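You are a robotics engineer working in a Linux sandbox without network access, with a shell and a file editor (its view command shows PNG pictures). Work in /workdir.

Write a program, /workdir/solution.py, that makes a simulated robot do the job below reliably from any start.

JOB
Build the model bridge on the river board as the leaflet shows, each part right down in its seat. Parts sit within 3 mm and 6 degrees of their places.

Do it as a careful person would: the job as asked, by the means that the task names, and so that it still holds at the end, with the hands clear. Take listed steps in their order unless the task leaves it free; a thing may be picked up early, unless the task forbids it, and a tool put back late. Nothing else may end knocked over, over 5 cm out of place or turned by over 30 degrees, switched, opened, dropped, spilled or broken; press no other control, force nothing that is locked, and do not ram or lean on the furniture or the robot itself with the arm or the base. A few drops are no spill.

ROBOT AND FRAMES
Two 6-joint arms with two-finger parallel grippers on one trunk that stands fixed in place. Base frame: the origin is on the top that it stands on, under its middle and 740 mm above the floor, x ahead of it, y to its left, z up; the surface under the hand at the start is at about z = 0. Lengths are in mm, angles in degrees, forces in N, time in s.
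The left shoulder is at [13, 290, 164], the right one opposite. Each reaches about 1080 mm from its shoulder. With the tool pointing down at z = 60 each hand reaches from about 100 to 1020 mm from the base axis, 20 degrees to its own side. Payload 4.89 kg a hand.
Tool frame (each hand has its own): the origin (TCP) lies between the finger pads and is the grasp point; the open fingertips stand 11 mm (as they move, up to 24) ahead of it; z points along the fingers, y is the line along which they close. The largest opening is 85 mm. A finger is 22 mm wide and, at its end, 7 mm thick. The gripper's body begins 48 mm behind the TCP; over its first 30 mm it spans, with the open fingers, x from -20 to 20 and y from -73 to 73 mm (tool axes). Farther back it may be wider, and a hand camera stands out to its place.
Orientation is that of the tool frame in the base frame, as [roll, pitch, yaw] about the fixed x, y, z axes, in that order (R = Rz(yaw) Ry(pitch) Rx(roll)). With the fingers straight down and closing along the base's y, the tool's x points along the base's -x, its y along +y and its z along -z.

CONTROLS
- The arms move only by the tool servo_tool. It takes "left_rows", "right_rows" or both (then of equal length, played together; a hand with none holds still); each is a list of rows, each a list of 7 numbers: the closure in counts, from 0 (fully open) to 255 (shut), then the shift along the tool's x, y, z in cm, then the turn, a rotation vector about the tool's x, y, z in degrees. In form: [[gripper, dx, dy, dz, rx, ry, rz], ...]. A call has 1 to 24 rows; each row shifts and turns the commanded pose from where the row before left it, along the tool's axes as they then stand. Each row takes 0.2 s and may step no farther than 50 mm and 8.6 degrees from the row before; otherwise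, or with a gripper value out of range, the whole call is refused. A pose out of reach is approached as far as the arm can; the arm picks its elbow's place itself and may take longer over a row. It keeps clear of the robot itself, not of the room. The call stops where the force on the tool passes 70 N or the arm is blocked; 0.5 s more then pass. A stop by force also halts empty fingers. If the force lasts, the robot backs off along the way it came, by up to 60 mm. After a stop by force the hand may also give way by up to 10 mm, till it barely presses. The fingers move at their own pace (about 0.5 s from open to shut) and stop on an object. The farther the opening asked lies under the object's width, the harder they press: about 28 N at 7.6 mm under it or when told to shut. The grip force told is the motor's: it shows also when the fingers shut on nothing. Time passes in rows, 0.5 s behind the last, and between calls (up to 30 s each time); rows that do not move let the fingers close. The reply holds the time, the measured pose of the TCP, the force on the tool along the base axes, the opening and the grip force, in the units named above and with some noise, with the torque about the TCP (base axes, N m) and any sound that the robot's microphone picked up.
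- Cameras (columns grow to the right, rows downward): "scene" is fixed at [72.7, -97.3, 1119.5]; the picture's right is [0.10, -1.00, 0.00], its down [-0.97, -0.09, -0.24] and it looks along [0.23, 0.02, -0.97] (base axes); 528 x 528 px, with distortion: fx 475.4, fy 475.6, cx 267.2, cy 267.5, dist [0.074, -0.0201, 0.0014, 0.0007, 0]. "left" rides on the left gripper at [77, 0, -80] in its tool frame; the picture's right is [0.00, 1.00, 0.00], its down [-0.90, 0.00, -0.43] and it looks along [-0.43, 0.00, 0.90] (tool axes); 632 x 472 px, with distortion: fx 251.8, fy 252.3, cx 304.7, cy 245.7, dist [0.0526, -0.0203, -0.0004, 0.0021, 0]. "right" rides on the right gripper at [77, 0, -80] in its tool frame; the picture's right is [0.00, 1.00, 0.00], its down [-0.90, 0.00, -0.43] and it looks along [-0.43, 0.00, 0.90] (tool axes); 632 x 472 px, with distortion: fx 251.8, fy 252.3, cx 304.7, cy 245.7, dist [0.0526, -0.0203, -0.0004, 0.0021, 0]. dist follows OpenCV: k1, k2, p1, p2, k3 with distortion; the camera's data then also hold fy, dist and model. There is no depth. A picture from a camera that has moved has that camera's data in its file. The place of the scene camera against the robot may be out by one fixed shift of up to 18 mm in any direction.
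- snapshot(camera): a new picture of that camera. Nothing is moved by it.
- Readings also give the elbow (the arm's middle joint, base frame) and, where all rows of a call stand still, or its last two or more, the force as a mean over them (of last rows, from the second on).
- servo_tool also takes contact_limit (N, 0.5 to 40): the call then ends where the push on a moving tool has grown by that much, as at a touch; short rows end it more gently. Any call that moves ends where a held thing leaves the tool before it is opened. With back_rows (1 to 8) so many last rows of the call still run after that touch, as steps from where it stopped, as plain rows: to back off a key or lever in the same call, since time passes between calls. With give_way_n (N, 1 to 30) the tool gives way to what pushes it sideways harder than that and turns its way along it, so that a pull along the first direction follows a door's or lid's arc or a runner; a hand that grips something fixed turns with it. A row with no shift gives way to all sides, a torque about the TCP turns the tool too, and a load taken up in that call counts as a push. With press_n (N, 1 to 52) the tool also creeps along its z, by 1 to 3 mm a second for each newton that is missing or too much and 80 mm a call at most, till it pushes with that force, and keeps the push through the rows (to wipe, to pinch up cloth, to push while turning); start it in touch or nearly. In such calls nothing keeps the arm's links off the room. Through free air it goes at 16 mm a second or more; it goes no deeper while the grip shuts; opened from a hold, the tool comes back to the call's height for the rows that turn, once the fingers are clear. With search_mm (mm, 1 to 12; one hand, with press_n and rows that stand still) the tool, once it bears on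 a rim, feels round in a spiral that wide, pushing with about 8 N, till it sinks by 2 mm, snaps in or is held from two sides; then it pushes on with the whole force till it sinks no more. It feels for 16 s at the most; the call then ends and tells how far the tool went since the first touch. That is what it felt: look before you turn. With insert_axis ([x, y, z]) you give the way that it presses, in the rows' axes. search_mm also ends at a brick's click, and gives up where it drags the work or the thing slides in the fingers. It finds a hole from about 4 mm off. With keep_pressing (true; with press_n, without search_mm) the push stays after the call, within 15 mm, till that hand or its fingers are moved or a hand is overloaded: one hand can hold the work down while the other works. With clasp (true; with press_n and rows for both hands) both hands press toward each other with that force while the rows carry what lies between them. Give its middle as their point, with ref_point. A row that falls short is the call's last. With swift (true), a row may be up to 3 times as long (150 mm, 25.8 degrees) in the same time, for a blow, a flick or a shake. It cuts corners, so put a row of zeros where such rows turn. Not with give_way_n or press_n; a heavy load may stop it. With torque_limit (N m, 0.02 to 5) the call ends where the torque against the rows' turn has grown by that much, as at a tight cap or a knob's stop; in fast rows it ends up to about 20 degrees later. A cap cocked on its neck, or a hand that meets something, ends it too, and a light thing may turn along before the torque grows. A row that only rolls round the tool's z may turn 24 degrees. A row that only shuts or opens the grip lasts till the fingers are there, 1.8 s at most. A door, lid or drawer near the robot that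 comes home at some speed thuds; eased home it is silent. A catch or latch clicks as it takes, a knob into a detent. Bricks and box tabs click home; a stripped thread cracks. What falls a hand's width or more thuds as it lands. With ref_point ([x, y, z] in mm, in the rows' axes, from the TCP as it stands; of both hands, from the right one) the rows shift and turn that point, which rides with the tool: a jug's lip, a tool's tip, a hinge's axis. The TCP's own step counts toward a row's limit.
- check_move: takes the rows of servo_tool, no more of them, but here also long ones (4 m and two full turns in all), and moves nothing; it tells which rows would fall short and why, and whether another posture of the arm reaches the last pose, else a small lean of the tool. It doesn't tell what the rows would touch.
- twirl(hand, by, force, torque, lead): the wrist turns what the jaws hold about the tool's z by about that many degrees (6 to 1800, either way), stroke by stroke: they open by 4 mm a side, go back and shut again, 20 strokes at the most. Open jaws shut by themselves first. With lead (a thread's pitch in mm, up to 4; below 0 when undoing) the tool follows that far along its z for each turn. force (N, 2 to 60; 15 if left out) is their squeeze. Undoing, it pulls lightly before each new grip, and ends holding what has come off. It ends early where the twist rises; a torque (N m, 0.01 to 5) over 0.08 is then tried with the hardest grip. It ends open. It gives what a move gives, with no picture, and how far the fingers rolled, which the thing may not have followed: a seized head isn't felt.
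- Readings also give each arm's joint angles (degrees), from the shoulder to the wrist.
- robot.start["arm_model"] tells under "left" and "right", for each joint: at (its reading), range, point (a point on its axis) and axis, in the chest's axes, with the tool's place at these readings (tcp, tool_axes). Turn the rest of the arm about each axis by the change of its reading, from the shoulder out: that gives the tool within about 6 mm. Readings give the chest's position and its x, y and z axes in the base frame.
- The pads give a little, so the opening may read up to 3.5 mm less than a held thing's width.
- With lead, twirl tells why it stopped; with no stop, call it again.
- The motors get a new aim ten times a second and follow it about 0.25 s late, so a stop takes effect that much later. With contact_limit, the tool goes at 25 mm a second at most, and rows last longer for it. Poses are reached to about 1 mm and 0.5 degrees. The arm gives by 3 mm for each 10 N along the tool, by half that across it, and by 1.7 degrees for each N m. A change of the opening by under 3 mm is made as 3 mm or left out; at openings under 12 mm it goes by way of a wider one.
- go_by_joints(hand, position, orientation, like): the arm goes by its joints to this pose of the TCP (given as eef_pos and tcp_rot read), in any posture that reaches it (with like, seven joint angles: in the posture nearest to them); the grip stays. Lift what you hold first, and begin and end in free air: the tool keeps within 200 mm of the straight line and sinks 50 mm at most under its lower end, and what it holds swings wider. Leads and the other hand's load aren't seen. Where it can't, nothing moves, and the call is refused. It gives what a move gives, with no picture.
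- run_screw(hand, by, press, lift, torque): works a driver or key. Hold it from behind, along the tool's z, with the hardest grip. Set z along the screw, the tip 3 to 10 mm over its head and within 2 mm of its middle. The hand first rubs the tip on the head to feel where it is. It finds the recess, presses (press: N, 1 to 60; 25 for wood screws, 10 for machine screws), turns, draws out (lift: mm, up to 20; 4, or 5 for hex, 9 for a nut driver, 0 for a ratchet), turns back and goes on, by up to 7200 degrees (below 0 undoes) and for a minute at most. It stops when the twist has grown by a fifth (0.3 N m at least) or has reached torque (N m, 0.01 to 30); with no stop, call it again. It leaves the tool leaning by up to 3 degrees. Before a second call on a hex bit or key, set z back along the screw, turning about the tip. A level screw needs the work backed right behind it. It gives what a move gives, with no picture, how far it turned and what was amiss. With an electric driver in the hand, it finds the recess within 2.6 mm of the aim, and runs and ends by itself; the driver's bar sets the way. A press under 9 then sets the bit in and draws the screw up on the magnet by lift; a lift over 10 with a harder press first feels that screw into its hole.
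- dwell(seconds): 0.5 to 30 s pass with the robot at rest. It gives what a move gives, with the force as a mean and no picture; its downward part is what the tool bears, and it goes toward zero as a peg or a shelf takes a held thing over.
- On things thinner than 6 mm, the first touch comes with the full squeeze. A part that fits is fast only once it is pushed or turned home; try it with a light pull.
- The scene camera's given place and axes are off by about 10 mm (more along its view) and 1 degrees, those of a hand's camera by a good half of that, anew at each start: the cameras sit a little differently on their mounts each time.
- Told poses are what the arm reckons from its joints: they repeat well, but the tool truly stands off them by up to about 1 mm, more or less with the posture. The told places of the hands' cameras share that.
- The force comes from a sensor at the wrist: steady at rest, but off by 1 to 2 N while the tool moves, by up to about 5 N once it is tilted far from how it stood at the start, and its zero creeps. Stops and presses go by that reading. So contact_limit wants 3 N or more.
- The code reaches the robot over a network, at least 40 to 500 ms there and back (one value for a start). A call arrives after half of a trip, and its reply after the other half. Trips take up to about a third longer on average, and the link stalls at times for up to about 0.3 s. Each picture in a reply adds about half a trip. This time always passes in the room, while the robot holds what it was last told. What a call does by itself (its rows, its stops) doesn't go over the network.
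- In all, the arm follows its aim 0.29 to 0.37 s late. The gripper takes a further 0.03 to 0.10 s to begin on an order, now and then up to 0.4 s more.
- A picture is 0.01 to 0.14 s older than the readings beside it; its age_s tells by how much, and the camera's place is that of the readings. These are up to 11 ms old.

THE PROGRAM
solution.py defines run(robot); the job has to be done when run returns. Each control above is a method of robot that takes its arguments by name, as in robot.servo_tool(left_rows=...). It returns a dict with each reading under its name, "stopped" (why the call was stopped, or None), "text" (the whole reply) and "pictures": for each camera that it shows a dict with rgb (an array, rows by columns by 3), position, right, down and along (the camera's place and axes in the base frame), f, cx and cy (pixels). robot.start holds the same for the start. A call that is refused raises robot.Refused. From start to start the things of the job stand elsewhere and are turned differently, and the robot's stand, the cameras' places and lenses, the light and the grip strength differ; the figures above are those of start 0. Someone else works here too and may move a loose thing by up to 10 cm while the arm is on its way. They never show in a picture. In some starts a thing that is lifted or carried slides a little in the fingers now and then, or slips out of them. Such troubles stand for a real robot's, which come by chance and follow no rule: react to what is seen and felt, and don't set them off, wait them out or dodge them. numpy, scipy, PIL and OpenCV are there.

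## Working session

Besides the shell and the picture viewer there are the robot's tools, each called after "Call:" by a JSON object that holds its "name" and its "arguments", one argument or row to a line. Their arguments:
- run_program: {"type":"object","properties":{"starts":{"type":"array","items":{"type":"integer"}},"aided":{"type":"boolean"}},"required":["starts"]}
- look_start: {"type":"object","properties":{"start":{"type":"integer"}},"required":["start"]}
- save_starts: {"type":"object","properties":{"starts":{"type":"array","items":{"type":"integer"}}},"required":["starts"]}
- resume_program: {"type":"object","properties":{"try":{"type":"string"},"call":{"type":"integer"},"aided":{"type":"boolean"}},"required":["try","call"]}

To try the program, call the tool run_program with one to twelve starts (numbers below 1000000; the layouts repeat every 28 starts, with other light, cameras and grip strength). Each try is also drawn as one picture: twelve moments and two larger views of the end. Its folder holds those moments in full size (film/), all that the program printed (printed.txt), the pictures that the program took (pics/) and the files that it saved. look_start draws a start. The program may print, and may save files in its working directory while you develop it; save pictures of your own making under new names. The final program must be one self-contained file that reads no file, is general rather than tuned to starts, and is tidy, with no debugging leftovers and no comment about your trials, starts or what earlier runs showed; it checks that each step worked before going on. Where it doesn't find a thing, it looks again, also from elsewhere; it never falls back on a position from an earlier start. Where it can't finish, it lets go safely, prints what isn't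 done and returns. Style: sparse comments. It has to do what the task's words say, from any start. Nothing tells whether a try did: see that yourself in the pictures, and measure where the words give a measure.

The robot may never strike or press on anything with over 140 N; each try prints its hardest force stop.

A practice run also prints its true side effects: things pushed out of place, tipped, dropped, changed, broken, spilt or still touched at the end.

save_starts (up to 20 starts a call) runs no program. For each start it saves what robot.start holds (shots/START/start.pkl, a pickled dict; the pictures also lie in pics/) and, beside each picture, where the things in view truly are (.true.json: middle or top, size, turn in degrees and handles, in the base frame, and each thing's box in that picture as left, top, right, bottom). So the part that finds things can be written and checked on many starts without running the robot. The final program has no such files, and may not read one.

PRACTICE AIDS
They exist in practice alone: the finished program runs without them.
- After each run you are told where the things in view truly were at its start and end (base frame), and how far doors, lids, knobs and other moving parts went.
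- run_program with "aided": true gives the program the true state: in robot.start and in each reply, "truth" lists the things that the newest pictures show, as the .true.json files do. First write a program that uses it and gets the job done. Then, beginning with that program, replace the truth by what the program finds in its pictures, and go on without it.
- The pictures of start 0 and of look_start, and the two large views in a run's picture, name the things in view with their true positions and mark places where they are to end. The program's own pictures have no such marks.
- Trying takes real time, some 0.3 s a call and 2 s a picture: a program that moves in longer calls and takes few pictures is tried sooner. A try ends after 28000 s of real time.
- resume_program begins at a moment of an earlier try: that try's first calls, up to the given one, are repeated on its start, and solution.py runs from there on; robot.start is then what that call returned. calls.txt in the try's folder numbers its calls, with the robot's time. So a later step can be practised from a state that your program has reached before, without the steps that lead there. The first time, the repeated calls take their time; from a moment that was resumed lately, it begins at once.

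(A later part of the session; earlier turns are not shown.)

```bash
cd /workdir && cat src/h_plan.py
```

```text
# ---------------------------------------------------------------- planning

HOVER = 60.0


class Move:
    """Which hand takes which part how, and where it puts it: into a seat, onto the table, or within reach of an onward move."""

    def __init__(self, cost, hand, part, grip, target, seat=None):
        self.cost, self.hand, self.part, self.grip, self.target, self.seat = cost, hand, part, grip, target, seat
        self.opening, self.course, self.onward = None, None, None

    def pick(self):
        return self.part.T @ self.grip.T

    def lifting(self, T, load, around, clutter):
        """Poses that lift the part; one that lies close to an arm's foot is first drawn out from under its bulge."""
        cloud, others = carried_cloud(load), [solid for solid in around if solid is not TABLE]
        out = T
        if clearance(T, cloud, FEET) < 10:
            outs = (shifted(T, step) for span in range(4, 61, 4) for step in disc(span, 1.5, 18))
            outs = (B for B in outs if clearance(B, cloud, FEET) > 12 and clearance(between(T, B, 6), cloud, others) > 1)
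            out = max(itertools.islice(outs, 12), key=lambda B: min(2, clearance(B, cloud, [clutter])), default=T)
        return between(T, out, 6) * (out is not T) + between(out, raised(out, 24), 8)

    def stops(self, load, source, room, around):
        """Where the carrying may end: next to a seat, so that the part doesn't hide it."""
        goal = self.target @ inv(load.T)
        if self.seat is None:
            yield raised(goal, 28)
            return
        cloud, above = carried_cloud(load), raised(goal, DEPTHS[load.shape] + 35)
        nearer, outward = -np.sign(goal[:2, 1] @ (goal - source)[:2, 3]), unit(room.site.T[:3, :2] @ self.seat[:2, 3])
        for side, up, out, sign in [*itertools.product((55,), (0, 30, 60), (0, 20), (1, -1)), (0, 0, 0, 1), (0, 0, 20, 1)]:
            aside = shifted(above, sign * nearer * side * goal[:3, 1] + out * outward + up * UP)
            if clearance(between(above, aside, 10), cloud, around) > 1.5 and clearance(aside, cloud, around) > 13:
                if Posture(self.hand, aside, load).slack()[0] > 3:
                    yield aside


def ranked(moves, surcharge):
    """The moves, cheapest first; the surcharge is slow to reckon and is added only as far as needed."""
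    ready = []
    for move in sorted((m for m in moves if m.cost < np.inf), key=lambda m: m.cost):
        while ready and ready[0].cost <= move.cost:
            yield ready.pop(0)
        move.cost += surcharge(move)
        if move.cost < np.inf:
            bisect.insort(ready, move, key=lambda m: m.cost)
    yield from ready


def varied(moves, most):
    """For each hand the first few moves that differ in its direction or in the way that the part is to lie."""
    kinds = {hand: set() for hand in HANDS}
    for move in moves:
        kind = tuple(np.round(np.r_[2 * move.pick()[:3, 2], move.pick()[:3, 0], move.target[2, :3]]))
        if kind not in kinds[move.hand] and len(kinds[move.hand]) < most:
            kinds[move.hand].add(kind)
            yield move
        if all(len(seen) == most for seen in kinds.values()):
            return


class Planner:
    """Chooses the next move."""

    def __init__(self, room, arms, scout):
        self.room, self.arms, self.scout, self.failures = room, arms, scout, []

    def grudges(self, hand, holds, place):
        """What the earlier failures of a hand at this place add to the cost of each grip; after two it is given up there."""
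        failed = [move.grip for move, at in self.failures if move.hand == hand and np.linalg.norm(at - place) < 20]
        each = 1.5 if len(failed) < 2 else np.inf
        return np.array([sum(each + 4 * (np.abs(grip.T - old.T)[:3, :3].max() < 0.3) for old in failed) for grip in holds])

    def takes(self, part, holds, around):
        """For each hand, the grips that it can take a part with, and what each costs."""
        holds = usable(part.shape, part.T, holds)
        for hand in self.scout.hands() if holds else ():
            costs = stance_costs(hand, part.T @ np.array([grip.T for grip in holds]), around) + [grip.cost for grip in holds]
            costs += self.grudges(hand, holds, part.middle)
            if (costs < np.inf).any():
                yield hand, [grip for grip, cost in zip(holds, costs) if cost < np.inf], costs[costs < np.inf]

    def room_to_take(self, move, around):
        """Sets how wide the fingers open, and tells what the want of room costs."""
        wide, narrow = (min(85, move.grip.width + play) for play in (20, 10))
        costs = {gap: tightness(descent_room(move.pick(), gap, around), 10) + (gap < wide)
                 + 3 * tightness(descent_room(move.pick(), gap, FEET) + 4, 20)
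                 + max(10 - descent_room(move.pick(), gap, [self.room.clutter]), 0) ** 2 / 25 for gap in (wide, narrow)}
        move.opening = min(costs, key=costs.get)
        # On the way up, neither the shut hand nor its load may catch under the bridge.
        cloud = np.r_[hand_cloud(move.grip.width), apply(inv(move.grip.T), move.part.shape.cloud)]
        headroom = clearance([raised(move.pick(), z) for z in (20, 30, 40, 55, 70)], cloud, [s for s in around if s.points[:, 2].min() > 25])
        return costs[move.opening] + tightness(headroom - 4, 10)

    def room_to_put(self, move, around):
        return tightness(descent_room(move.target @ move.grip.T, min(85, move.grip.width + 8), around), 6)

    def targets(self, shape, seat):
        return [self.room.site.T @ seat @ pose(yaw=turn) for turn in range(0, 360, shape.period)]

    def seatings(self, part, seat, around, giver=None):
        """Moves that take a part straight to this seat, the easiest first; giver: the posture of an arm that holds the part."""
        moves, shape = [], part.shape
        for (hand, holds, costs), target in itertools.product(self.takes(part, grips(shape), around), self.targets(shape, seat)):
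            way = np.linalg.norm((target - part.T)[:2, 3]) / 1000 + abs(wrap(heading(target) - heading(part.T))) / 300
            tools = np.array([grip.T for grip in holds])
            costs = costs + stance_costs(hand, target @ tools, around) + way + self.grudges(hand, holds, target[:3, 3])
            costs += np.minimum(tightness(Posture(hand, self.room.leaning(shape, target) @ tools).slack(), 10), 12)
            if giver:
                room = np.min([Posture(hand, backed(part.T @ tools, distance)).slack_to(giver) for distance in (0, 30, HOVER)], 0)
                costs += tightness(room, 20) if hand != giver.hand else np.inf
            moves += [Move(cost, hand, part, grip, target, seat) for cost, grip in zip(costs, holds)]
        return ranked(moves, lambda move: self.room_to_put(move, around) + self.room_to_take(move, around))

    def charted(self, move):
        """Whether there is a way all along for a move, which the other arm can keep out of."""
        hand, load, pick, around = move.hand, Load(move.part.shape, move.grip), move.pick(), self.room.obstacles(move.part)
        lifted = move.lifting(pick, load, around, self.room.clutter)[-1]
        carry = next((path for stop in itertools.islice(move.stops(load, lifted, self.room, around), 2)
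                      for path in self.arms.routes(hand, lifted, stop, load, around)), None)
        go = carry and next(self.arms.routes(hand, self.arms.aim[hand], backed(pick, HOVER), None, self.room.obstacles()), None)
        if go:
            move.course = [Posture(hand, go + [pick]), Posture(hand, carry + [move.target @ move.grip.T], load)]
        trace("  chart", move.part.shape.name, hand, move.cost, bool(carry), bool(go), bool(go) and len(self.arms.refuges(OTHER[hand], move.course)))  # dev
        return bool(go and self.arms.refuges(OTHER[hand], move.course))

    def is_clear(self, shape, seat, but):
        loose = bodies(thing for thing in self.room.things if thing is not but.thing)
        return clearance([raised(self.room.site.T @ seat, z) for z in (0, 20)], shape.cloud, loose) > 1

    def direct(self, shape):
        """The best move to a seat, with an eye to what it leaves for the other parts of the shape."""
        parts, seats = self.room.parts(shape), self.room.open_seats(shape)
        options, costs = {}, np.full((max(len(parts), len(seats)),) * 2, 30.0)
        for (i, part), (j, seat) in itertools.product(enumerate(parts), enumerate(seats)):
            moves = self.seatings(part, seat, self.room.obstacles(part))
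            best = next(moves, None)
            if best and self.is_clear(shape, seat, part):
                options[i, j], costs[i, j] = itertools.chain([best], moves), best.cost

        def outlook(pair):
            rest = np.delete(np.delete(costs, pair[0], 0), pair[1], 1)
            return 1.01 * costs[pair] + rest[linear_sum_assignment(rest)].sum() - 30 * (parts[pair[0]].thing.level != 0)

        return next((move for pair in sorted(options, key=outlook) for move in varied(options[pair], 4) if self.charted(move)), None)

    def spots(self, around):
        """Free places on the part of the table where things are known to have stood."""
        ground = Solid(np.r_[self.room.ground, apply(self.room.site.T, BOARD.hull.points), 50 * UP[None]] * [1, 1, 1e3] - [0, 0, 1e3])
        free = np.min([solid.distance(CELLS + 10 * UP) for solid in around + [self.room.clutter] if solid is not TABLE], 0)
        robot = np.min([np.linalg.norm((CELLS - base)[:, :2], axis=1) for base in (*SHOULDER.values(), 0)], 0)
        return CELLS[(ground.distance(CELLS) < 0) & (free > 45) & (robot > 170)]

    def onward_costs(self, shape, places, around):
        """For each of these upright poses, how hard it would be to take the part on from there to the open seats."""
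        holds, costs = grips(shape), []
        for seat in self.room.open_seats(shape):
            best = np.full(len(places), 30.0)
            for hand, target in itertools.product(self.scout.hands(), self.targets(shape, seat)):
                stances = stance_costs(hand, target @ np.array([grip.T for grip in holds]), around)
                moves = [Move(cost + grip.cost, hand, None, grip, target) for cost, grip in zip(stances, holds)]
                for move in itertools.islice(ranked(moves, lambda move: self.room_to_put(move, around)), 2):
                    best = np.minimum(best, move.cost + stance_costs(hand, places @ move.grip.T, around))
            costs.append(best)
        return np.mean(costs, 0)

    def set_downs(self, take, around, later):
        """Ways to end a move with the part on the table, lying as its target does; if upright, where it can go on from."""
        shape, grip, upright = take.part.shape, take.grip, lean(take.target) < 1
        grid = np.array([(x, y, yaw) for x, y, _ in self.spots(around + later) for yaw in range(0, 360, 30)]).reshape(-1, 3)
        targets = twists(grid * [1, 1, 0], grid * UP) @ take.target
        costs = take.cost + stance_costs(take.hand, targets @ grip.T, around)
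        costs += sum(np.linalg.norm(grid[:, :2] - T[:2, 3], axis=1) for T in (take.part.T, self.room.site.T)) / 500
        targets, costs = targets[costs < np.inf], costs[costs < np.inf]
        if not len(targets):
            return
        if upright:
            costs += self.onward_costs(shape, targets, around + later)
        else:
            onward = itertools.product(self.scout.hands(), righting_grips(shape, take.target))
            costs += functools.reduce(np.minimum, (stance_costs(hand, targets @ hold.T, around) for hand, hold in onward), 30.0)

        def surcharge(move):
            free = clearance(move.target, shape.cloud, [s for s in around + later + FEET + [self.room.clutter] if s is not TABLE])
            cost = tightness(free - 12, 28) + self.room_to_put(move, around)
            if upright and cost < np.inf:
                laid = Part(Thing(shape, move.target))
                ways = [next(self.seatings(laid, seat, around + later), None) for seat in self.room.open_seats(shape)]
                cost += 10 * ways.count(None) if any(ways) else np.inf
            return cost

        best = np.argsort(costs)[:60]
        for move in ranked([Move(costs[i], take.hand, take.part, grip, targets[i]) for i in best], surcharge):
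            move.opening = take.opening
            yield move

    def lies(self, cost, hand, part, grip):
        """The ways in which the part can be laid down out of this grip."""
        present = np.argmax([T[2, :3] @ part.T[2, :3] for T in LIES[part.shape]])
        for rank, T in enumerate(LIES[part.shape][:1 if lean(part.T) < 20 else None]):
            lie = part.shape.laid(T, 0.0)
            if can_lay(part.shape, lie, grip):
                tilt = lean(lie @ grip.T @ FINGERS_DOWN)
                yield Move(cost + (rank > 0) * (20 if rank < present else 45) + (tilt / 20) ** 2, hand, part, grip, lie)

    def shift(self, part, later):
        """A move that stands a part up, or lays it where it is easier to take; later: solids that will be there by then."""
        around, holds = self.room.obstacles(part), grips(part.shape) + any_grips(part.shape)
        takes = [move for hand, fitting, costs in self.takes(part, holds, around) for grip, cost in zip(fitting, costs)
                 for move in self.lies(cost, hand, part, grip)]
        for take in varied(ranked(takes, lambda move: self.room_to_take(move, around)), 5):
            trace("  take", part.shape.name, take.hand, take.cost, take.pick()[:3, 2], take.target[2, :3])  # dev
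            for move in itertools.islice(self.set_downs(take, around, later), 2):
                if self.charted(move):
                    return move

    def hand_over(self, part):
        """For a truss that lies flat: one hand holds it up by its edges, and the other takes it on by its faces."""
        around = self.room.obstacles(part)
        targets = np.array([pose(x, y, 220, yaw, 0, roll) for x, y, yaw, roll in itertools.product(
            (330, 400), (0, 150, -150), (0, 30, 150, 180, 210, 330), (45, -45))])
        takes = [Move(cost - abs(grip.T[0, 3]) / 20, hand, part, grip, part.T)
                 for hand, fitting, costs in self.takes(part, any_grips(TRUSS), around) for grip, cost in zip(fitting, costs)]
        for take in varied(ranked(takes, lambda move: self.room_to_take(move, around)), 4):
            costs = stance_costs(take.hand, targets @ take.grip.T, around)
            for i in np.argsort(costs)[:min(12, (costs < np.inf).sum())]:
                take.target, giver = targets[i], Posture(take.hand, raised(targets[i], 28) @ take.grip.T)
                offered = Part(Thing(TRUSS, raised(targets[i], 28), None))
                moves = (move for seat in self.room.open_seats(TRUSS) for move in self.seatings(offered, seat, around, giver))
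                take.onward = next(moves, None)
                if take.onward and self.charted(take):
                    return take

    def drag_ends(self, part, around):
        """Poses that a part can slide to, at most brushing other things, and be taken from; the nearest and roomiest first."""
        shape, others, spots = part.shape, [solid for solid in around if solid is not TABLE], self.spots([self.room.clutter])
        core, ends = 0.75 * shape.cloud + 0.25 * shape.middle, []
        for span, angle in itertools.product(range(50, 251, 40), range(0, 360, 10)):
            T = shifted(part.T, apply(pose(yaw=heading(self.room.site.T) + angle), [span, 0, 0]))
            if np.linalg.norm((spots - apply(T, shape.middle))[:, :2], axis=1).min(initial=99) < 30:
                ends.append(Move(span / 100 + tightness(clearance(shape.laid(T, 0.0), shape.cloud, others), 40), None, part, None, T))
        for end in ranked(ends, lambda end: 0 if clearance(between(part.T, end.target, 8), core, others) > -2 else np.inf):
            if self.take_cost(Part(Thing(shape, shape.laid(end.target, 0.0))), around) < np.inf:
                yield end.target

    def drag(self, part):
        """For a part that no grip has room for: the fingertips press on it and draw it out into the open."""
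        shape, around, holds = part.shape, self.room.obstacles(part), []
        length = shape.size.max() * part.T[:3, shape.size.argmax()]
        for eye in part.middle + np.outer((0.35, 0, -0.35), length) + 200 * UP:
            top, yaw = eye - UP * shape.hull.moved(part.T).meet(eye, -UP[None])[0], np.degrees(np.arctan2(length[1], length[0]))
            holds += [Grip(inv(part.T) @ tool(*top, yaw + turn, tilt) @ pose(z=-fingertip(0)), 0, 0)
                      for turn, tilt in itertools.product((0, 90, 180, 270), (0, 15, -15))]

        def surcharge(move):
            way = np.array(between(move.pick(), move.target @ move.grip.T, 10))
            room = clearance(np.r_[way, backed(way, -10)], hand_cloud(10), [solid for solid in around if solid is not TABLE])
            return tightness(min(room, descent_room(move.pick(), 10, around)), 10) + stance_costs(move.hand, way, around).max()

        for target in itertools.islice(self.drag_ends(part, around), 8):
            # A part is best drawn by its leading end.
            ahead = unit((inv(part.T) @ target)[:3, 3]) / 20
            moves = [Move(cost - ahead @ (grip.T[:3, 3] - shape.middle), hand, part, grip, target)
                     for hand, fitting, costs in self.takes(part, holds, around) for grip, cost in zip(fitting, costs)]
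            if move := next(ranked(moves, surcharge), None):
                return move

    def rising(self, shapes):
        """The solids that the steps of these shapes have yet to add to the bridge."""
        return bodies(Thing(shape, self.room.site.T @ seat) for shape in shapes for seat in self.room.open_seats(shape))

    def take_cost(self, part, around):
        holds = any_grips(part.shape) if lean(part.T) > 20 else grips(part.shape)
        moves = [Move(cost, hand, part, grip, None) for hand, fitting, costs in self.takes(part, holds, around)
                 for grip, cost in zip(fitting, costs)]
        return next((move.cost for move in ranked(moves, lambda move: self.room_to_take(move, around))), np.inf)

    def next_move(self, shape):
        """First what this step would put out of reach is fetched; then a part is seated, or it or its neighbours shifted."""
        room, order = self.room, list(SEATS)

        def shift(part, off=()):
            halos = [Solid(np.vstack(apply(other.T, shape.hull.points)[:, None] + disc(25, 0))) for other in off]
            return self.shift(part, self.rising(order[:order.index(part.shape)]) + halos)

        for part in room.parts(*order[order.index(shape) + 1:]):
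            around = room.obstacles(part)
            if self.take_cost(part, around + self.rising([shape])) > self.take_cost(part, around) + 4 and (move := shift(part)):
                return move
        own = room.parts(shape)
        near = [part for part in room.parts(*order) if part.shape not in (shape, TRUSS)
                and (part.thing.level != 0 or any(clearance(p.T, shape.cloud, bodies([part.thing])) < 35 for p in own))]
        ways = itertools.chain((self.hand_over(part) for part in own if shape is TRUSS and lean(part.T) > 45), map(shift, own),
                               (shift(part, own) for part in near), (self.drag(part) for part in own if lean(part.T) > 20))
        return self.direct(shape) or next(filter(None, ways), None)
```

```bash
cd /workdir && cat src/c_kit.py src/e_motion.py
```

```text
# ---------------------------------------------------------------- the kit

def block(xs, ys, zs, colour):
    return Solid(box_points(xs, ys, zs), colour)


def plate(outline, half, colour):
    """An outline in the x-z plane, with a thickness along y."""
    return Solid([(x, y, z) for x, z in outline for y in (-half, half)], colour)


def patch(xs, ys, z, colour, layer=1):
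    """Colour printed on a level face."""
    return block(xs, ys, (z - 0.3, z + 0.02 * layer), colour)


def disc(radius, z, sides=12):
    angles = np.arange(sides) * 2 * np.pi / sides
    return np.c_[radius * np.cos(angles), radius * np.sin(angles), np.full(sides, z)]


class Shape:
    """A kind of thing: its solids as seen, its bodies as bumped into, and samples along its edges."""

    def __init__(self, name, solids, bodies=None, period=180, samples=None):
        self.name, self.solids, self.period, self.members = name, solids, period, [(self, np.eye(4))]
        self.hull = Solid(np.vstack([s.points for s in solids]))
        self.bodies = bodies or [self.hull]
        self.size = np.ptp(self.hull.points, axis=0)
        self.middle = (self.hull.points.max(0) + self.hull.points.min(0)) / 2
        self.points, self.tangents, self.weights = samples or edge_samples(solids, np.clip(self.size.max() / 45, 1.5, 6.0))

    def cloud(self):
        return np.vstack([surface_points(s.points, 6.0) for s in self.bodies])

    def lowest(self, T):
        return apply(T, self.hull.points)[:, 2].min()

    def apart(self, A, B):
        """How far a corner has to go from one pose to the other."""
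        twins = [apply(B @ pose(yaw=turn), self.hull.points) for turn in range(0, 360, self.period)]
        return np.linalg.norm(twins - apply(A, self.hull.points), axis=2).max(1).min()

    def slides(self, T, share=0.25):
        """Poses in steps along its length, out to a share of that either way."""
        n = int(share * self.size.max() / 10)
        return [T @ pose(*(10 * i * (self.size == self.size.max()))) for i in range(-n, n + 1)]

    def laid(self, T, level):
        """The nearest pose in which it lies square on this level."""
        axis = T[:3, np.abs(T[2, :3]).argmax()]
        T = turned(T, swing(axis * np.sign(axis[2]), UP), apply(T, self.middle))
        return raised(T, level - self.lowest(T))


def moved(solids, T):
    return [s.moved(T) for s in solids]


def joined(name, members, period=360):
    """One shape out of several (shape, pose) pairs."""
    samples = zip(*((apply(T, s.points), s.tangents @ T[:3, :3].T, s.weights) for s, T in members))
    shape = Shape(name, [b for s, T in members for b in moved(s.solids, T)], [b for s, T in members for b in moved(s.bodies, T)],
                  period, [np.concatenate(column) for column in samples])
    shape.members = members
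    return shape


def edge_samples(solids, step):
    """Points, directions and weights along the edges; of two that run close together the upper, later one counts."""
    samples, taken = [], np.zeros((0, 2, 3))
    for solid in (s for s in reversed(solids) if s.colour != "any"):
        for a, b in sorted(solid.edges(), key=lambda ends: -ends[0][2] - ends[1][2]):
            length = np.linalg.norm(b - a)
            if length > 2.2:
                n, inset = max(3, int(length / step)), min(1.5 / length, 0.3)
                points = a + (b - a) * np.linspace(inset, 1 - inset, n)[:, None]
                beside = taken[np.abs(unit(taken[:, 1] - taken[:, 0]) @ (b - a)) > 0.99 * length]
                gaps = segment_gap(points[:, None], points[:, None], beside[:, 0], beside[:, 1])
                samples += [(p, (b - a) / length, (6 / n) ** 0.5) for p in points[(gaps > 1.15).all(1)]]
                taken = np.r_[taken, [(a, b)]]
    return map(np.array, zip(*samples))


def board_shape():
    outline = [(sx * x, sy * y) for x, y in ((225, 47), (222.7, 52.7), (217, 55)) for sx in (1, -1) for sy in (1, -1)]
    solids = [Solid([(x, y, z) for x, y in outline for z in zs], colour)
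              for zs, colour in (((0, 19.9), "wood"), ((19.7, 20), "green"))]
    solids.append(patch((-55, 55), (-55.01, 55.01), 20, "blue"))
    for s in (1, -1):
        solids += [patch((s * 54, s * 71), (-55.02, 55.02), 20, "any", 2),
                   patch((s * 75.7, s * 100.3), (-28.3, 28.3), 20, "wood"),
                   patch((s * 104.6, s * 215.2), (-22.3, 22.3), 20, "wood")]
    return Shape("board", solids)


def pier_shape():
    body = Solid(np.r_[box_points((-11.95, 11.95), (-27.9, 27.9), (1, 33.9)), box_points((-11, 11), (-27, 27), (0,))], "stone")
    peg = Solid(np.r_[disc(4, 33.8), disc(4, 42.5), disc(2.2, 46)], "wood", True)
    return Shape("pier", [body, peg], [body, peg])


def deck_shape():
    solids = [block((-103, 103), (-29, 29), (0, 13.9), "wood"), patch((-103.01, 103.01), (-29.01, 29.01), 14, "road", 0)]
    solids += [patch((-84.3, 84.3), (y - 3.3, y + 3.3), 14, "wood") for y in (-22, 22)]
    solids += [patch((x - 7, x + 7), (-1.2, 1.2), 14, "white") for x in range(-56, 57, 28)]
    return Shape("deck", solids)


def truss_shape():
    pieces = [[(-82.8, 0), (82.8, 0), (84, 1.2), (84, 14), (82.1, 18), (-82.1, 18), (-84, 14), (-84, 1.2)],
              [(-64.2, 55), (64.2, 55), (58.9, 66), (-58.9, 66)]]
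    for s in (1, -1):
        pieces += [[(s * x, z) for x, z in outline] for outline in (
            [(84, 14), (58.9, 66), (49.5, 66), (74.5, 14)],
            [(5.3, 65), (5.3, 70.5), (6.8, 72), (35.2, 72), (36.7, 70.5), (36.7, 65)],
            [(47.3, 65), (47.3, 70.5), (48.8, 72), (56, 72), (59.38, 65)])]
    solids = [plate(outline, 3, "red") for outline in pieces]
    return Shape("truss", solids + [plate([(-73, 18), (73, 18), (55, 55), (-55, 55)], 2.9, "any")])


def beam_shape():
    pieces = [[(-31, 7), (31, 7), (31, 20), (-31, 20)],
              [(-17.2, 0), (17.2, 0), (18.7, 1.5), (18.7, 8), (-18.7, 8), (-18.7, 1.5)]]
    pieces += [[(s * x, z) for x, z in ((26.8, 0), (31, 0), (31, 8), (25.3, 8), (25.3, 1.5))] for s in (1, -1)]
    return Shape("beam", [plate(outline, 5, "yellow").moved(pose(yaw=90)) for outline in pieces])


def ramp_shape():
    slope = pose(z=28, pitch=-np.degrees(np.arctan2(40, 110)))
    solids = [plate([(-55, 0), (55, 0), (55, 48), (-55, 8)], 22, "wood"), patch((-57.5, 57.5), (-21, 21), 0, "road").moved(slope)]
    solids += [patch((x - 7, x + 7), (-1.2, 1.2), 0, "white", 2).moved(slope) for x in (-42, -14, 14, 42)]
    return Shape("ramp", solids, period=360)


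BOARD, PIER, DECK, TRUSS, BEAM, RAMP = board_shape(), pier_shape(), deck_shape(), truss_shape(), beam_shape(), ramp_shape()
HOLDER = Shape("holder", [block((-55, 55), (-38, 38), (0, 26), "wood")])
RACK = joined("rack", [(HOLDER, pose()), (TRUSS, pose(0, 22, 12)), (TRUSS, pose(0, -22, 12))], 180)
TABLE = block((-2000, 2000), (-2000, 2000), (-100, 0), "any")
FEET = [Solid(np.r_[disc(100, -100, 24), disc(100, 230, 24)] + base * [1, 1, 0]) for base in SHOULDER.values()]
LEAFLET = Shape("leaflet", [plate([(-96, 0), (-94, 0), (58, 264), (56, 265)], 210, "paper"), block((-94, 96), (-210, 210), (0, 1), "paper")],
                [plate([(-98, 0), (97, 0), (70, 267), (54, 267)], 212, "any")], 360)

# The leaflet's steps in their order: the seats in the board's frame, how deep they are, and which part forms them.
SEATS = {PIER: [pose(x, 0, 14) for x in (88, -88)],
         DECK: [pose(0, 0, 48)],
         TRUSS: [pose(0, y, 53) for y in (22, -22)],
         BEAM: [pose(x, 0, 112) for x in (0, 42, -42)],
         RAMP: [pose(160, 0, 14, 180), pose(-160, 0, 14)]}
DEPTHS = {PIER: 6, DECK: 12, TRUSS: 9, BEAM: 13, RAMP: 6}
BEARERS = {DECK: PIER, TRUSS: DECK, BEAM: TRUSS}
# Parts without a lead-in go in corner first: pitched and rolled by so much, and so far inside the seat's walls.
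LEANS = {TRUSS: (0, 10, 1.5), RAMP: (4, 6, 2.2)}
# ---------------------------------------------------------------- moving

class Setback(Exception):
    """A step did not work out. lost: the shape that has gone missing, and where it was last known to be."""

    def __init__(self, text, lost=None):
        super().__init__(text)
        self.lost = lost


class Load:
    """A part in a hand: the grip that it was taken with, its pose in the tool's frame, and whether that pose is sure."""

    def __init__(self, shape, grip, sure=True):
        self.shape, self.grip, self.width, self.T, self.sure = shape, grip, grip.width, inv(grip.T), sure


def carried_cloud(load):
    if load:
        return np.r_[hand_cloud(load.width)[::4], apply(load.T, load.shape.cloud[::3]), apply(load.T, load.shape.hull.points)]
    return hand_cloud(85)[::4]


def rest_poses(hand):
    poses = []
    for angle, span, z in itertools.product((10, -15, 35, -40, 60, -80, -120, -160, 90, 120), (400, 300), (380, 500)):
        a = -SIDE[hand] * angle
        poses.append(tool(*(SHOULDER[hand] + apply(pose(yaw=a), [span, 0, 0]))[:2], z, a))
    return [T for T, slack in zip(poses, Posture(hand, poses).slack()) if slack > 10]


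def overhead(hand, T, height):
    """The pose so much higher up; at the end of the arm's reach it lies nearer to the shoulder."""
    poses = [shifted(T, height * UP + step * unit((SHOULDER[hand] - T[:3, 3]) * [1, 1, 0])) for step in range(0, 121, 10)]
    return poses[np.argmax(Posture(hand, poses).reserve > 4)]


def crossings(hand, A, B, wide):
    """Simple ways from A to B: straight, round the shoulder, and by a stop nearer to it or farther out."""
    for span, arc in itertools.product((None, 400, 520, 330)[:1 + 3 * wide], (False, True)):
        stops = [A, B]
        if span:
            half = sweep(hand, A, B, True)
            stops.insert(1, half[(len(half) - 1) // 2].copy())
            stops[1][:2, 3] = SHOULDER[hand][:2] + span * unit(stops[1][:2, 3] - SHOULDER[hand][:2])
        yield stops, arc


class Arms:
    """Plays paths on the arms and keeps track of the commanded poses."""

    def __init__(self, robot, room):
        self.robot, self.reading, self.room = robot, robot.start, room
        self.aim = {h: self.measured(h) for h in HANDS}
        self.doubt = dict.fromkeys(HANDS, 0.3)
        self.opening, self.load = dict.fromkeys(HANDS, 85), dict.fromkeys(HANDS)
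        self.rests, self.link_room, self.refused = {h: rest_poses(h) for h in HANDS}, 14.0, []

    def measured(self, hand):
        return pose(*self.reading[hand + "_eef_pos"], *self.reading[hand + "_tcp_rot"][::-1])

    def gap(self, hand):
        return self.reading[hand + "_finger_gap"]

    def force(self, hand):
        return np.array(self.reading.get(hand + "_mean force") or self.reading[hand + "_wrist_force"], float)

    def rows(self, hand, poses):
        steps = [untwist(inv(a) @ b) * [0.1, 0.1, 0.1, 1, 1, 1] for a, b in zip([self.aim[hand]] + poses, poses)]
        return [[255 - 3 * self.opening[hand], *map(float, step)] for step in steps]

    def play(self, hand, poses=(), still=0, retreating=False, **options):
        """Runs through the poses; tells whether a touch ended the move."""
        path = [T for a, b in itertools.pairwise([self.aim[hand], *poses]) for T in between(a, b, 49, 8.5)]
        poses = path + [path[-1] if path else self.aim[hand]] * still
        for i in range(0, len(poses), 24):
            chunk, start, load, self.refused = poses[i:i + 24], self.aim[hand], self.load[hand], []
            try:
                self.reading = self.robot.servo_tool(**{hand + "_rows": self.rows(hand, chunk)}, **options)
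            except self.robot.Refused as refusal:
                raise Setback(f"a move of the {hand} hand was refused: {refusal}") from None
            stop, end, reached = self.reading["stopped"] or "", chunk[-1], self.measured(hand)
            touched = "as much as was asked" in stop
            if touched:
                way = unit(end[:3, 3] - start[:3, 3])
                self.aim[hand] = shifted(end, way * (way @ (reached - end)[:3, 3]))
            elif "press_n" in options:
                self.aim[hand], self.doubt[hand] = raised(reached, -0.36 * self.force(hand)[2]), 4.0
            elif stop or np.abs(untwist(inv(end) @ reached)).max() > 8:
                self.aim[hand], self.doubt[hand], stop = reached, 4.0, stop or "it fell short"
            else:
                self.aim[hand] = end
            if load and ("left the tool" in stop or self.gap(hand) < load.width - 4):
                self.set_fingers(hand, load.width + 4)
                raise Setback(f"the {load.shape.name} slipped out of the {hand} hand", (load.shape, apply(reached @ load.T, load.shape.middle)))
            if touched:
                return True
            if stop:
                passed = [start] + chunk
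                last = np.argmin([np.linalg.norm(untwist(inv(T) @ reached)) for T in passed])
                if not retreating:
                    self.play(hand, [passed[max(0, last - 1)]], retreating=True)
                raise Setback(f"the {hand} hand was stopped: {stop}")
        if path and still and not options:
            # Resting poses scatter about the commanded one, so their running mean tells where that lies.
            gain = self.doubt[hand] / (self.doubt[hand] + 1)
            self.aim[hand] = self.aim[hand] @ twist(gain * untwist(inv(self.aim[hand]) @ self.measured(hand)))
            self.doubt[hand] = gain + 0.05
        return False

    def line(self, hand, goal, step=30.0, still=0, **options):
        return self.play(hand, between(self.aim[hand], goal, step), still, **options)

    def press(self, hand, force, poses=(), still=4):
        self.play(hand, poses, still, press_n=force, insert_axis=[float(v) for v in -self.aim[hand][2, :3]])

    def press_home(self, hand, force):
        for _ in range(4):
            self.press(hand, force)
            if self.force(hand)[2] > 0.7 * force:
                return

    def set_fingers(self, hand, opening):
        self.opening[hand] = min(85, opening)
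        if opening:
            self.load[hand] = None
        self.play(hand, still=2)

    def grip(self, hand, width):
        """Shuts the fingers; on wide things by steps, since there the tips move forward as well and would strike."""
        for opening in [width + 4, width - 3] * (width > 30) + [0]:
            self.set_fingers(hand, opening)

    def rise(self, hand, height):
        """Goes straight up to this height, or as far toward it as the arm can."""
        poses = [raised(self.aim[hand], dz) for dz in np.arange(0, height - self.aim[hand][2, 3] + 10, 20)]
        if len(poses) > 1:
            slack = Posture(hand, poses).slack()
            slack = np.minimum(slack, Posture(hand, poses).slack_to(Posture(OTHER[hand], self.aim[OTHER[hand]])))
            self.line(hand, poses[np.cumprod(slack >= min(0, slack[0] - 1)).sum() - 1], still=2)

    def reachable(self, hand, poses):
        spaced = [poses[i] for i in np.unique(np.linspace(0, len(poses) - 1, 25).round().astype(int)[1:])]
        question = {hand + "_rows": self.rows(hand, spaced)}
        with contextlib.suppress(self.robot.Refused):
            if question not in self.refused and "fall short" not in self.robot.check_move(**question)["text"]:
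                return True
        self.refused.append(question)
        return False

    def routes(self, hand, start, goal, load, solids):
        """Ways that rise, cross over and come down again, clear of the solids and of the arm itself. Loads stay low."""
        cloud, ends, clutter = carried_cloud(load), Posture(hand, [start, goal], load), [self.room.clutter]
        low = [apply(T, cloud)[:, 2].min() for T in (start, goal)]
        slack = min(0.0, ends.slack().min() - 1)
        link_room = min(self.link_room, link_clearance(Posture(hand, start), solids + clutter)[0] - 2)
        margin = min(12.0, clearance(raised(start, max(0.0, 120 - low[0])), cloud, solids) - 5, clearance(goal, cloud, solids) - 1)

        def ways(level, plain):
            A, B = (overhead(hand, T, level - z) if level > z else T for T, z in zip((start, goal), low))
            ascent = between(start, A, 30) + [A] if A[2, 3] > start[2, 3] + 1 else []
            descent = [B] + between(B, goal, 35) if B[2, 3] > goal[2, 3] else []
            for stops, arc in crossings(hand, A, B, level >= 120) if plain else ((way, False) for way in detours(hand, A, B, load, slack)):
                onward = [T for a, b in itertools.pairwise(stops) for T in sweep(hand, a, b, arc)] + descent
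                posture = Posture(hand, ascent + onward, load)
                if posture.slack().min() >= slack and np.abs(np.diff(posture.roll)).max(initial=0) < 90:
                    if link_clearance(posture, solids + clutter).min() > link_room:
                        dense = [T for a, b in itertools.pairwise([A] + onward) for T in between(a, b, 16, 6)]
                        if clearance(dense, cloud, solids + clutter * (level < 120)) > margin:
                            yield ascent + onward

        found = False
        if link_clearance(Posture(hand, goal), solids + clutter)[0] > link_room:
            for level in [24, 42, 66, 98] * bool(load) + [120, 160, 220, 300]:
                for path in ways(level, True):
                    found = True
                    yield path
            if not found:
                yield from ways(150, False)

    def refuges(self, hand, coming):
        """Poses in which this arm would be clear of the other one's coming postures: the roomy ones first, the present one best."""
        slacks = [(min(p.slack_to(Posture(hand, T)).min() for p in coming), T) for T in [self.aim[hand]] + self.rests[hand]]
        return [T for slack, T in sorted(slacks, key=lambda pair: pair[0] < 30) if slack > 0]

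    def make_way(self, hand, coming, polite=True):
        refuges = self.refuges(hand, coming)
        moves = (T is self.aim[hand] or not self.load[hand] and self.travel(hand, T, polite=polite) for T in refuges[:6])
        return any(moves) or any(T is self.aim[hand] for T in refuges)

    def travel(self, hand, goal, then=(), polite=False):
        """Goes to the goal through free air; the poses in then, which are to follow, have to be open as well.

        A polite move leaves the other arm where it is."""
        other, then, load = OTHER[hand], list(then), self.load[hand]
        for i, path in enumerate(itertools.islice(self.routes(hand, self.aim[hand], goal, load, self.room.obstacles()), 9)):
            posture = Posture(hand, path + then, load)
            slack = posture.slack_to(Posture(other, self.aim[other]))
            if slack.min() < 30 and not polite and i < 3 and self.make_way(other, [posture]) or slack.min() > np.clip(slack[0] - 1, -8, 0):
                if self.reachable(hand, path + then):
                    self.play(hand, path, still=2)
                    return True
        return False
```

```bash
cd /workdir && ls runs/047_start159/pics | tr '\n' ' ' | cut -c1-3000; echo; sed -n 118,130p runs/047_start159/calls.txt | cut -c1-300; cat mont.py; cat calls.py
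```

```text
000_left.json 000_left.png 000_right.json 000_right.png 000_scene.json 000_scene.png 004_left.json 004_left.png 008_left.json 008_left.png 012_left.json 012_left.png 015_left.json 015_left.png 019_left.json 019_left.png 025_right.json 025_right.png 028_right.json 028_right.png 032_right.json 032_right.png 036_right.json 036_right.png 040_left.json 040_left.png 043_right.json 043_right.png 048_left.json 048_left.png 057_left.json 057_left.png 061_left.json 061_left.png 068_left.json 068_left.png 077_right.json 077_right.png 086_right.json 086_right.png 089_right.json 089_right.png 097_right.json 097_right.png 100_left.json 100_left.png 104_left.json 104_left.png 107_left.json 107_left.png 115_right.json 115_right.png 127_right.json 127_right.png 130_right.json 130_right.png 139_right.json 139_right.png 146_left.json 146_left.png 153_left.json 153_left.png 162_left.json 162_left.png 171_left.json 171_left.png 176_left.json 176_left.png 180_left.json 180_left.png 188_left.json 188_left.png 191_left.json 191_left.png 200_left.json 200_left.png 207_right.json 207_right.png 215_right.json 215_right.png 218_right.json 218_right.png 225_right.json 225_right.png 229_right.json 229_right.png 237_right.json 237_right.png 240_right.json 240_right.png 247_right.json 247_right.png 252_right.json 252_right.png 261_right.json 261_right.png 264_right.json 264_right.png 271_right.json 271_right.png 276_right.json 276_right.png 286_right.json 286_right.png 289_right.json 289_right.png 298_right.json 298_right.png 301_right.json 301_right.png 304_right.json 304_right.png 308_right.json 308_right.png 312_right.json 312_right.png 323_right.json 323_right.png 326_right.json 326_right.png 334_right.json 334_right.png 340_left.json 340_left.png 343_left.json 343_left.png 

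118 196.4 s check_move
119 200.5 s servo_tool
120 200.7 s snapshot
121 202.5 s servo_tool
122 205.8 s servo_tool
123 207.2 s servo_tool
124 208.7 s servo_tool
125 208.9 s check_move
126 210.7 s servo_tool
127 210.9 s snapshot
128 213.0 s servo_tool
129 214.3 s servo_tool
130 215.6 s servo_tool
import sys,cv2,numpy as np
def mont(files,out,cols=3,scale=1.0):
    ims=[]
    for f in files:
        im=cv2.imread(f) if isinstance(f,str) else f.copy()
        if scale!=1: im=cv2.resize(im,None,fx=scale,fy=scale,interpolation=cv2.INTER_CUBIC if scale>1 else cv2.INTER_AREA)
        if isinstance(f,str): cv2.putText(im,f.split('/')[-1],(4,14),0,0.5,(0,255,255),1)
        ims.append(im)
    H=max(i.shape[0] for i in ims);W=max(i.shape[1] for i in ims)
    ims=[cv2.copyMakeBorder(i,0,H-i.shape[0],0,W-i.shape[1],0) for i in ims]
    while len(ims)%cols: ims.append(np.zeros_like(ims[0]))
    cv2.imwrite(out,np.vstack([np.hstack(ims[r:r+cols]) for r in range(0,len(ims),cols)]))
if __name__=='__main__':
    mont(sys.argv[4:],sys.argv[1],int(sys.argv[2]),float(sys.argv[3]))
import pickle,sys
R=[]
with open(f'/workdir/runs/{sys.argv[1]}/rec.pkl','rb') as f:
    while True:
        try: R.append(pickle.load(f))
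        except EOFError: break
for i in range(int(sys.argv[2]),min(len(R),int(sys.argv[3])+1)):
    r=R[i]
    if r[0]=='servo_tool' and isinstance(r[2],dict):
        h='right' if 'right_rows' in r[1] else 'left'
        print(i,h[0],len(r[1][h+'_rows']),'g%d'%r[1][h+'_rows'][0][0],{k:v for k,v in r[1].items() if 'rows' not in k and k!='insert_axis'} or '',r[2]['t'],r[2][h+'_eef_pos'],r[2][h+'_tcp_rot'],r[2][h+'_wrist_force'],r[2][h+'_finger_gap'],(r[2]['stopped'] or '')[:20], [l for l in r[2]['text'].split('\n') if 'sound' in l.lower() or 'heard' in l.lower()] or '')
    else: print(i,r[0],r[1].get('camera',''))
```

```bash
cd /workdir && grep -n -i "ramp\|SETBACK" runs/047_start172/trace.txt | cut -c1-200 | tail -40
```

```text
19:#34 found ramp [322.5 -338.0] 175.88 0.66 0.86 1.00
20:#34 found ramp [446.4 -394.5] 125.48 0.63 0.79 1.00
171:#228   chart ramp right 1.52 True True 39
172:#228 move ramp right 1.52 [438.2 -382.7 33.3] 125.48 0.65 64 to [204.9 -191.9 14.6] True
173:#232 confirm ramp 0.52 0.76 1.00 210 [1.4 1.0 -1.3 -0.2 -0.9 -0.1]
191:#264 SEATED ramp 185 0.68 [0.9 -0.4 -0.5 -0.3 -1.6 0.1] 0.68 [1.0 -1.7 -0.6 -2.9 -1.9 -1.0] 416.10
192:#264   rise ramp 1.09 -2.19
194:#264   chart ramp left 2.42 True True 23
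195:#264 move ramp left 2.42 [308.7 -337.4 33.5] 175.88 0.73 64 to [187.4 123.4 14.4] True
196:#271 doubt ramp 0.04 0.05 1.00 210
197:#271 confirm ramp 0.62 0.59 0.75 234 [55.8 -36.8 -1.8 1.2 -0.1 -4.0]
199:#271   chart ramp right 7.77 True True 27
200:#271 move ramp right 7.77 [260.0 -295.6 35.0] 351.65 20.51 54 to [187.4 123.4 14.4] True
201:#277 confirm ramp 0.72 0.75 1.00 192 [-1.6 -0.5 -1.3 -0.6 0.4 -0.2]
203:#277   chart ramp right 9.50 True True 20
204:#277 move ramp right 9.50 [263.2 -295.9 33.7] 351.66 30.13 54 to [187.4 123.4 14.4] True
205:#281 confirm ramp 0.70 0.76 1.00 192 [-0.0 -0.2 -0.2 0.0 0.3 0.0]
218:#301 SEATED ramp 192 0.71 [1.2 -0.0 3.1 -0.1 -1.0 0.2] 0.78 [2.0 -0.1 5.5 -0.2 -2.1 0.1] 480.20
219:#301   rise ramp 4.05 2.16
220:#301 SETBACK unseated ramp
229:#304 SEATED ramp 85 0.72 [-0.4 -0.5 1.7 -0.2 0.7 0.1] 0.74 [4.8 -0.0 11.6 -0.9 -2.2 0.2] 483.30
230:#304   rise ramp 2.45 0.91
238:#307 SEATED ramp 187 0.77 [0.6 0.1 0.7 0.9 -1.2 0.4] 0.80 [4.4 -0.2 8.3 2.3 -2.1 0.7] 486.90
239:#307   rise ramp 2.29 -0.80
240:#321 examined ramp [191.6 123.6 27.6] 4 0.67 0.65 4.00 [190.3 124.9 15.0 0.0 -0.0 -87.2]
```

```bash
cd /workdir && python mont.py m0.png 2 1.0 runs/047_start159/pics/146_left.png runs/047_start159/pics/153_left.png runs/047_start159/pics/162_left.png runs/047_start159/pics/176_left.png
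```

```text
(no output)
```

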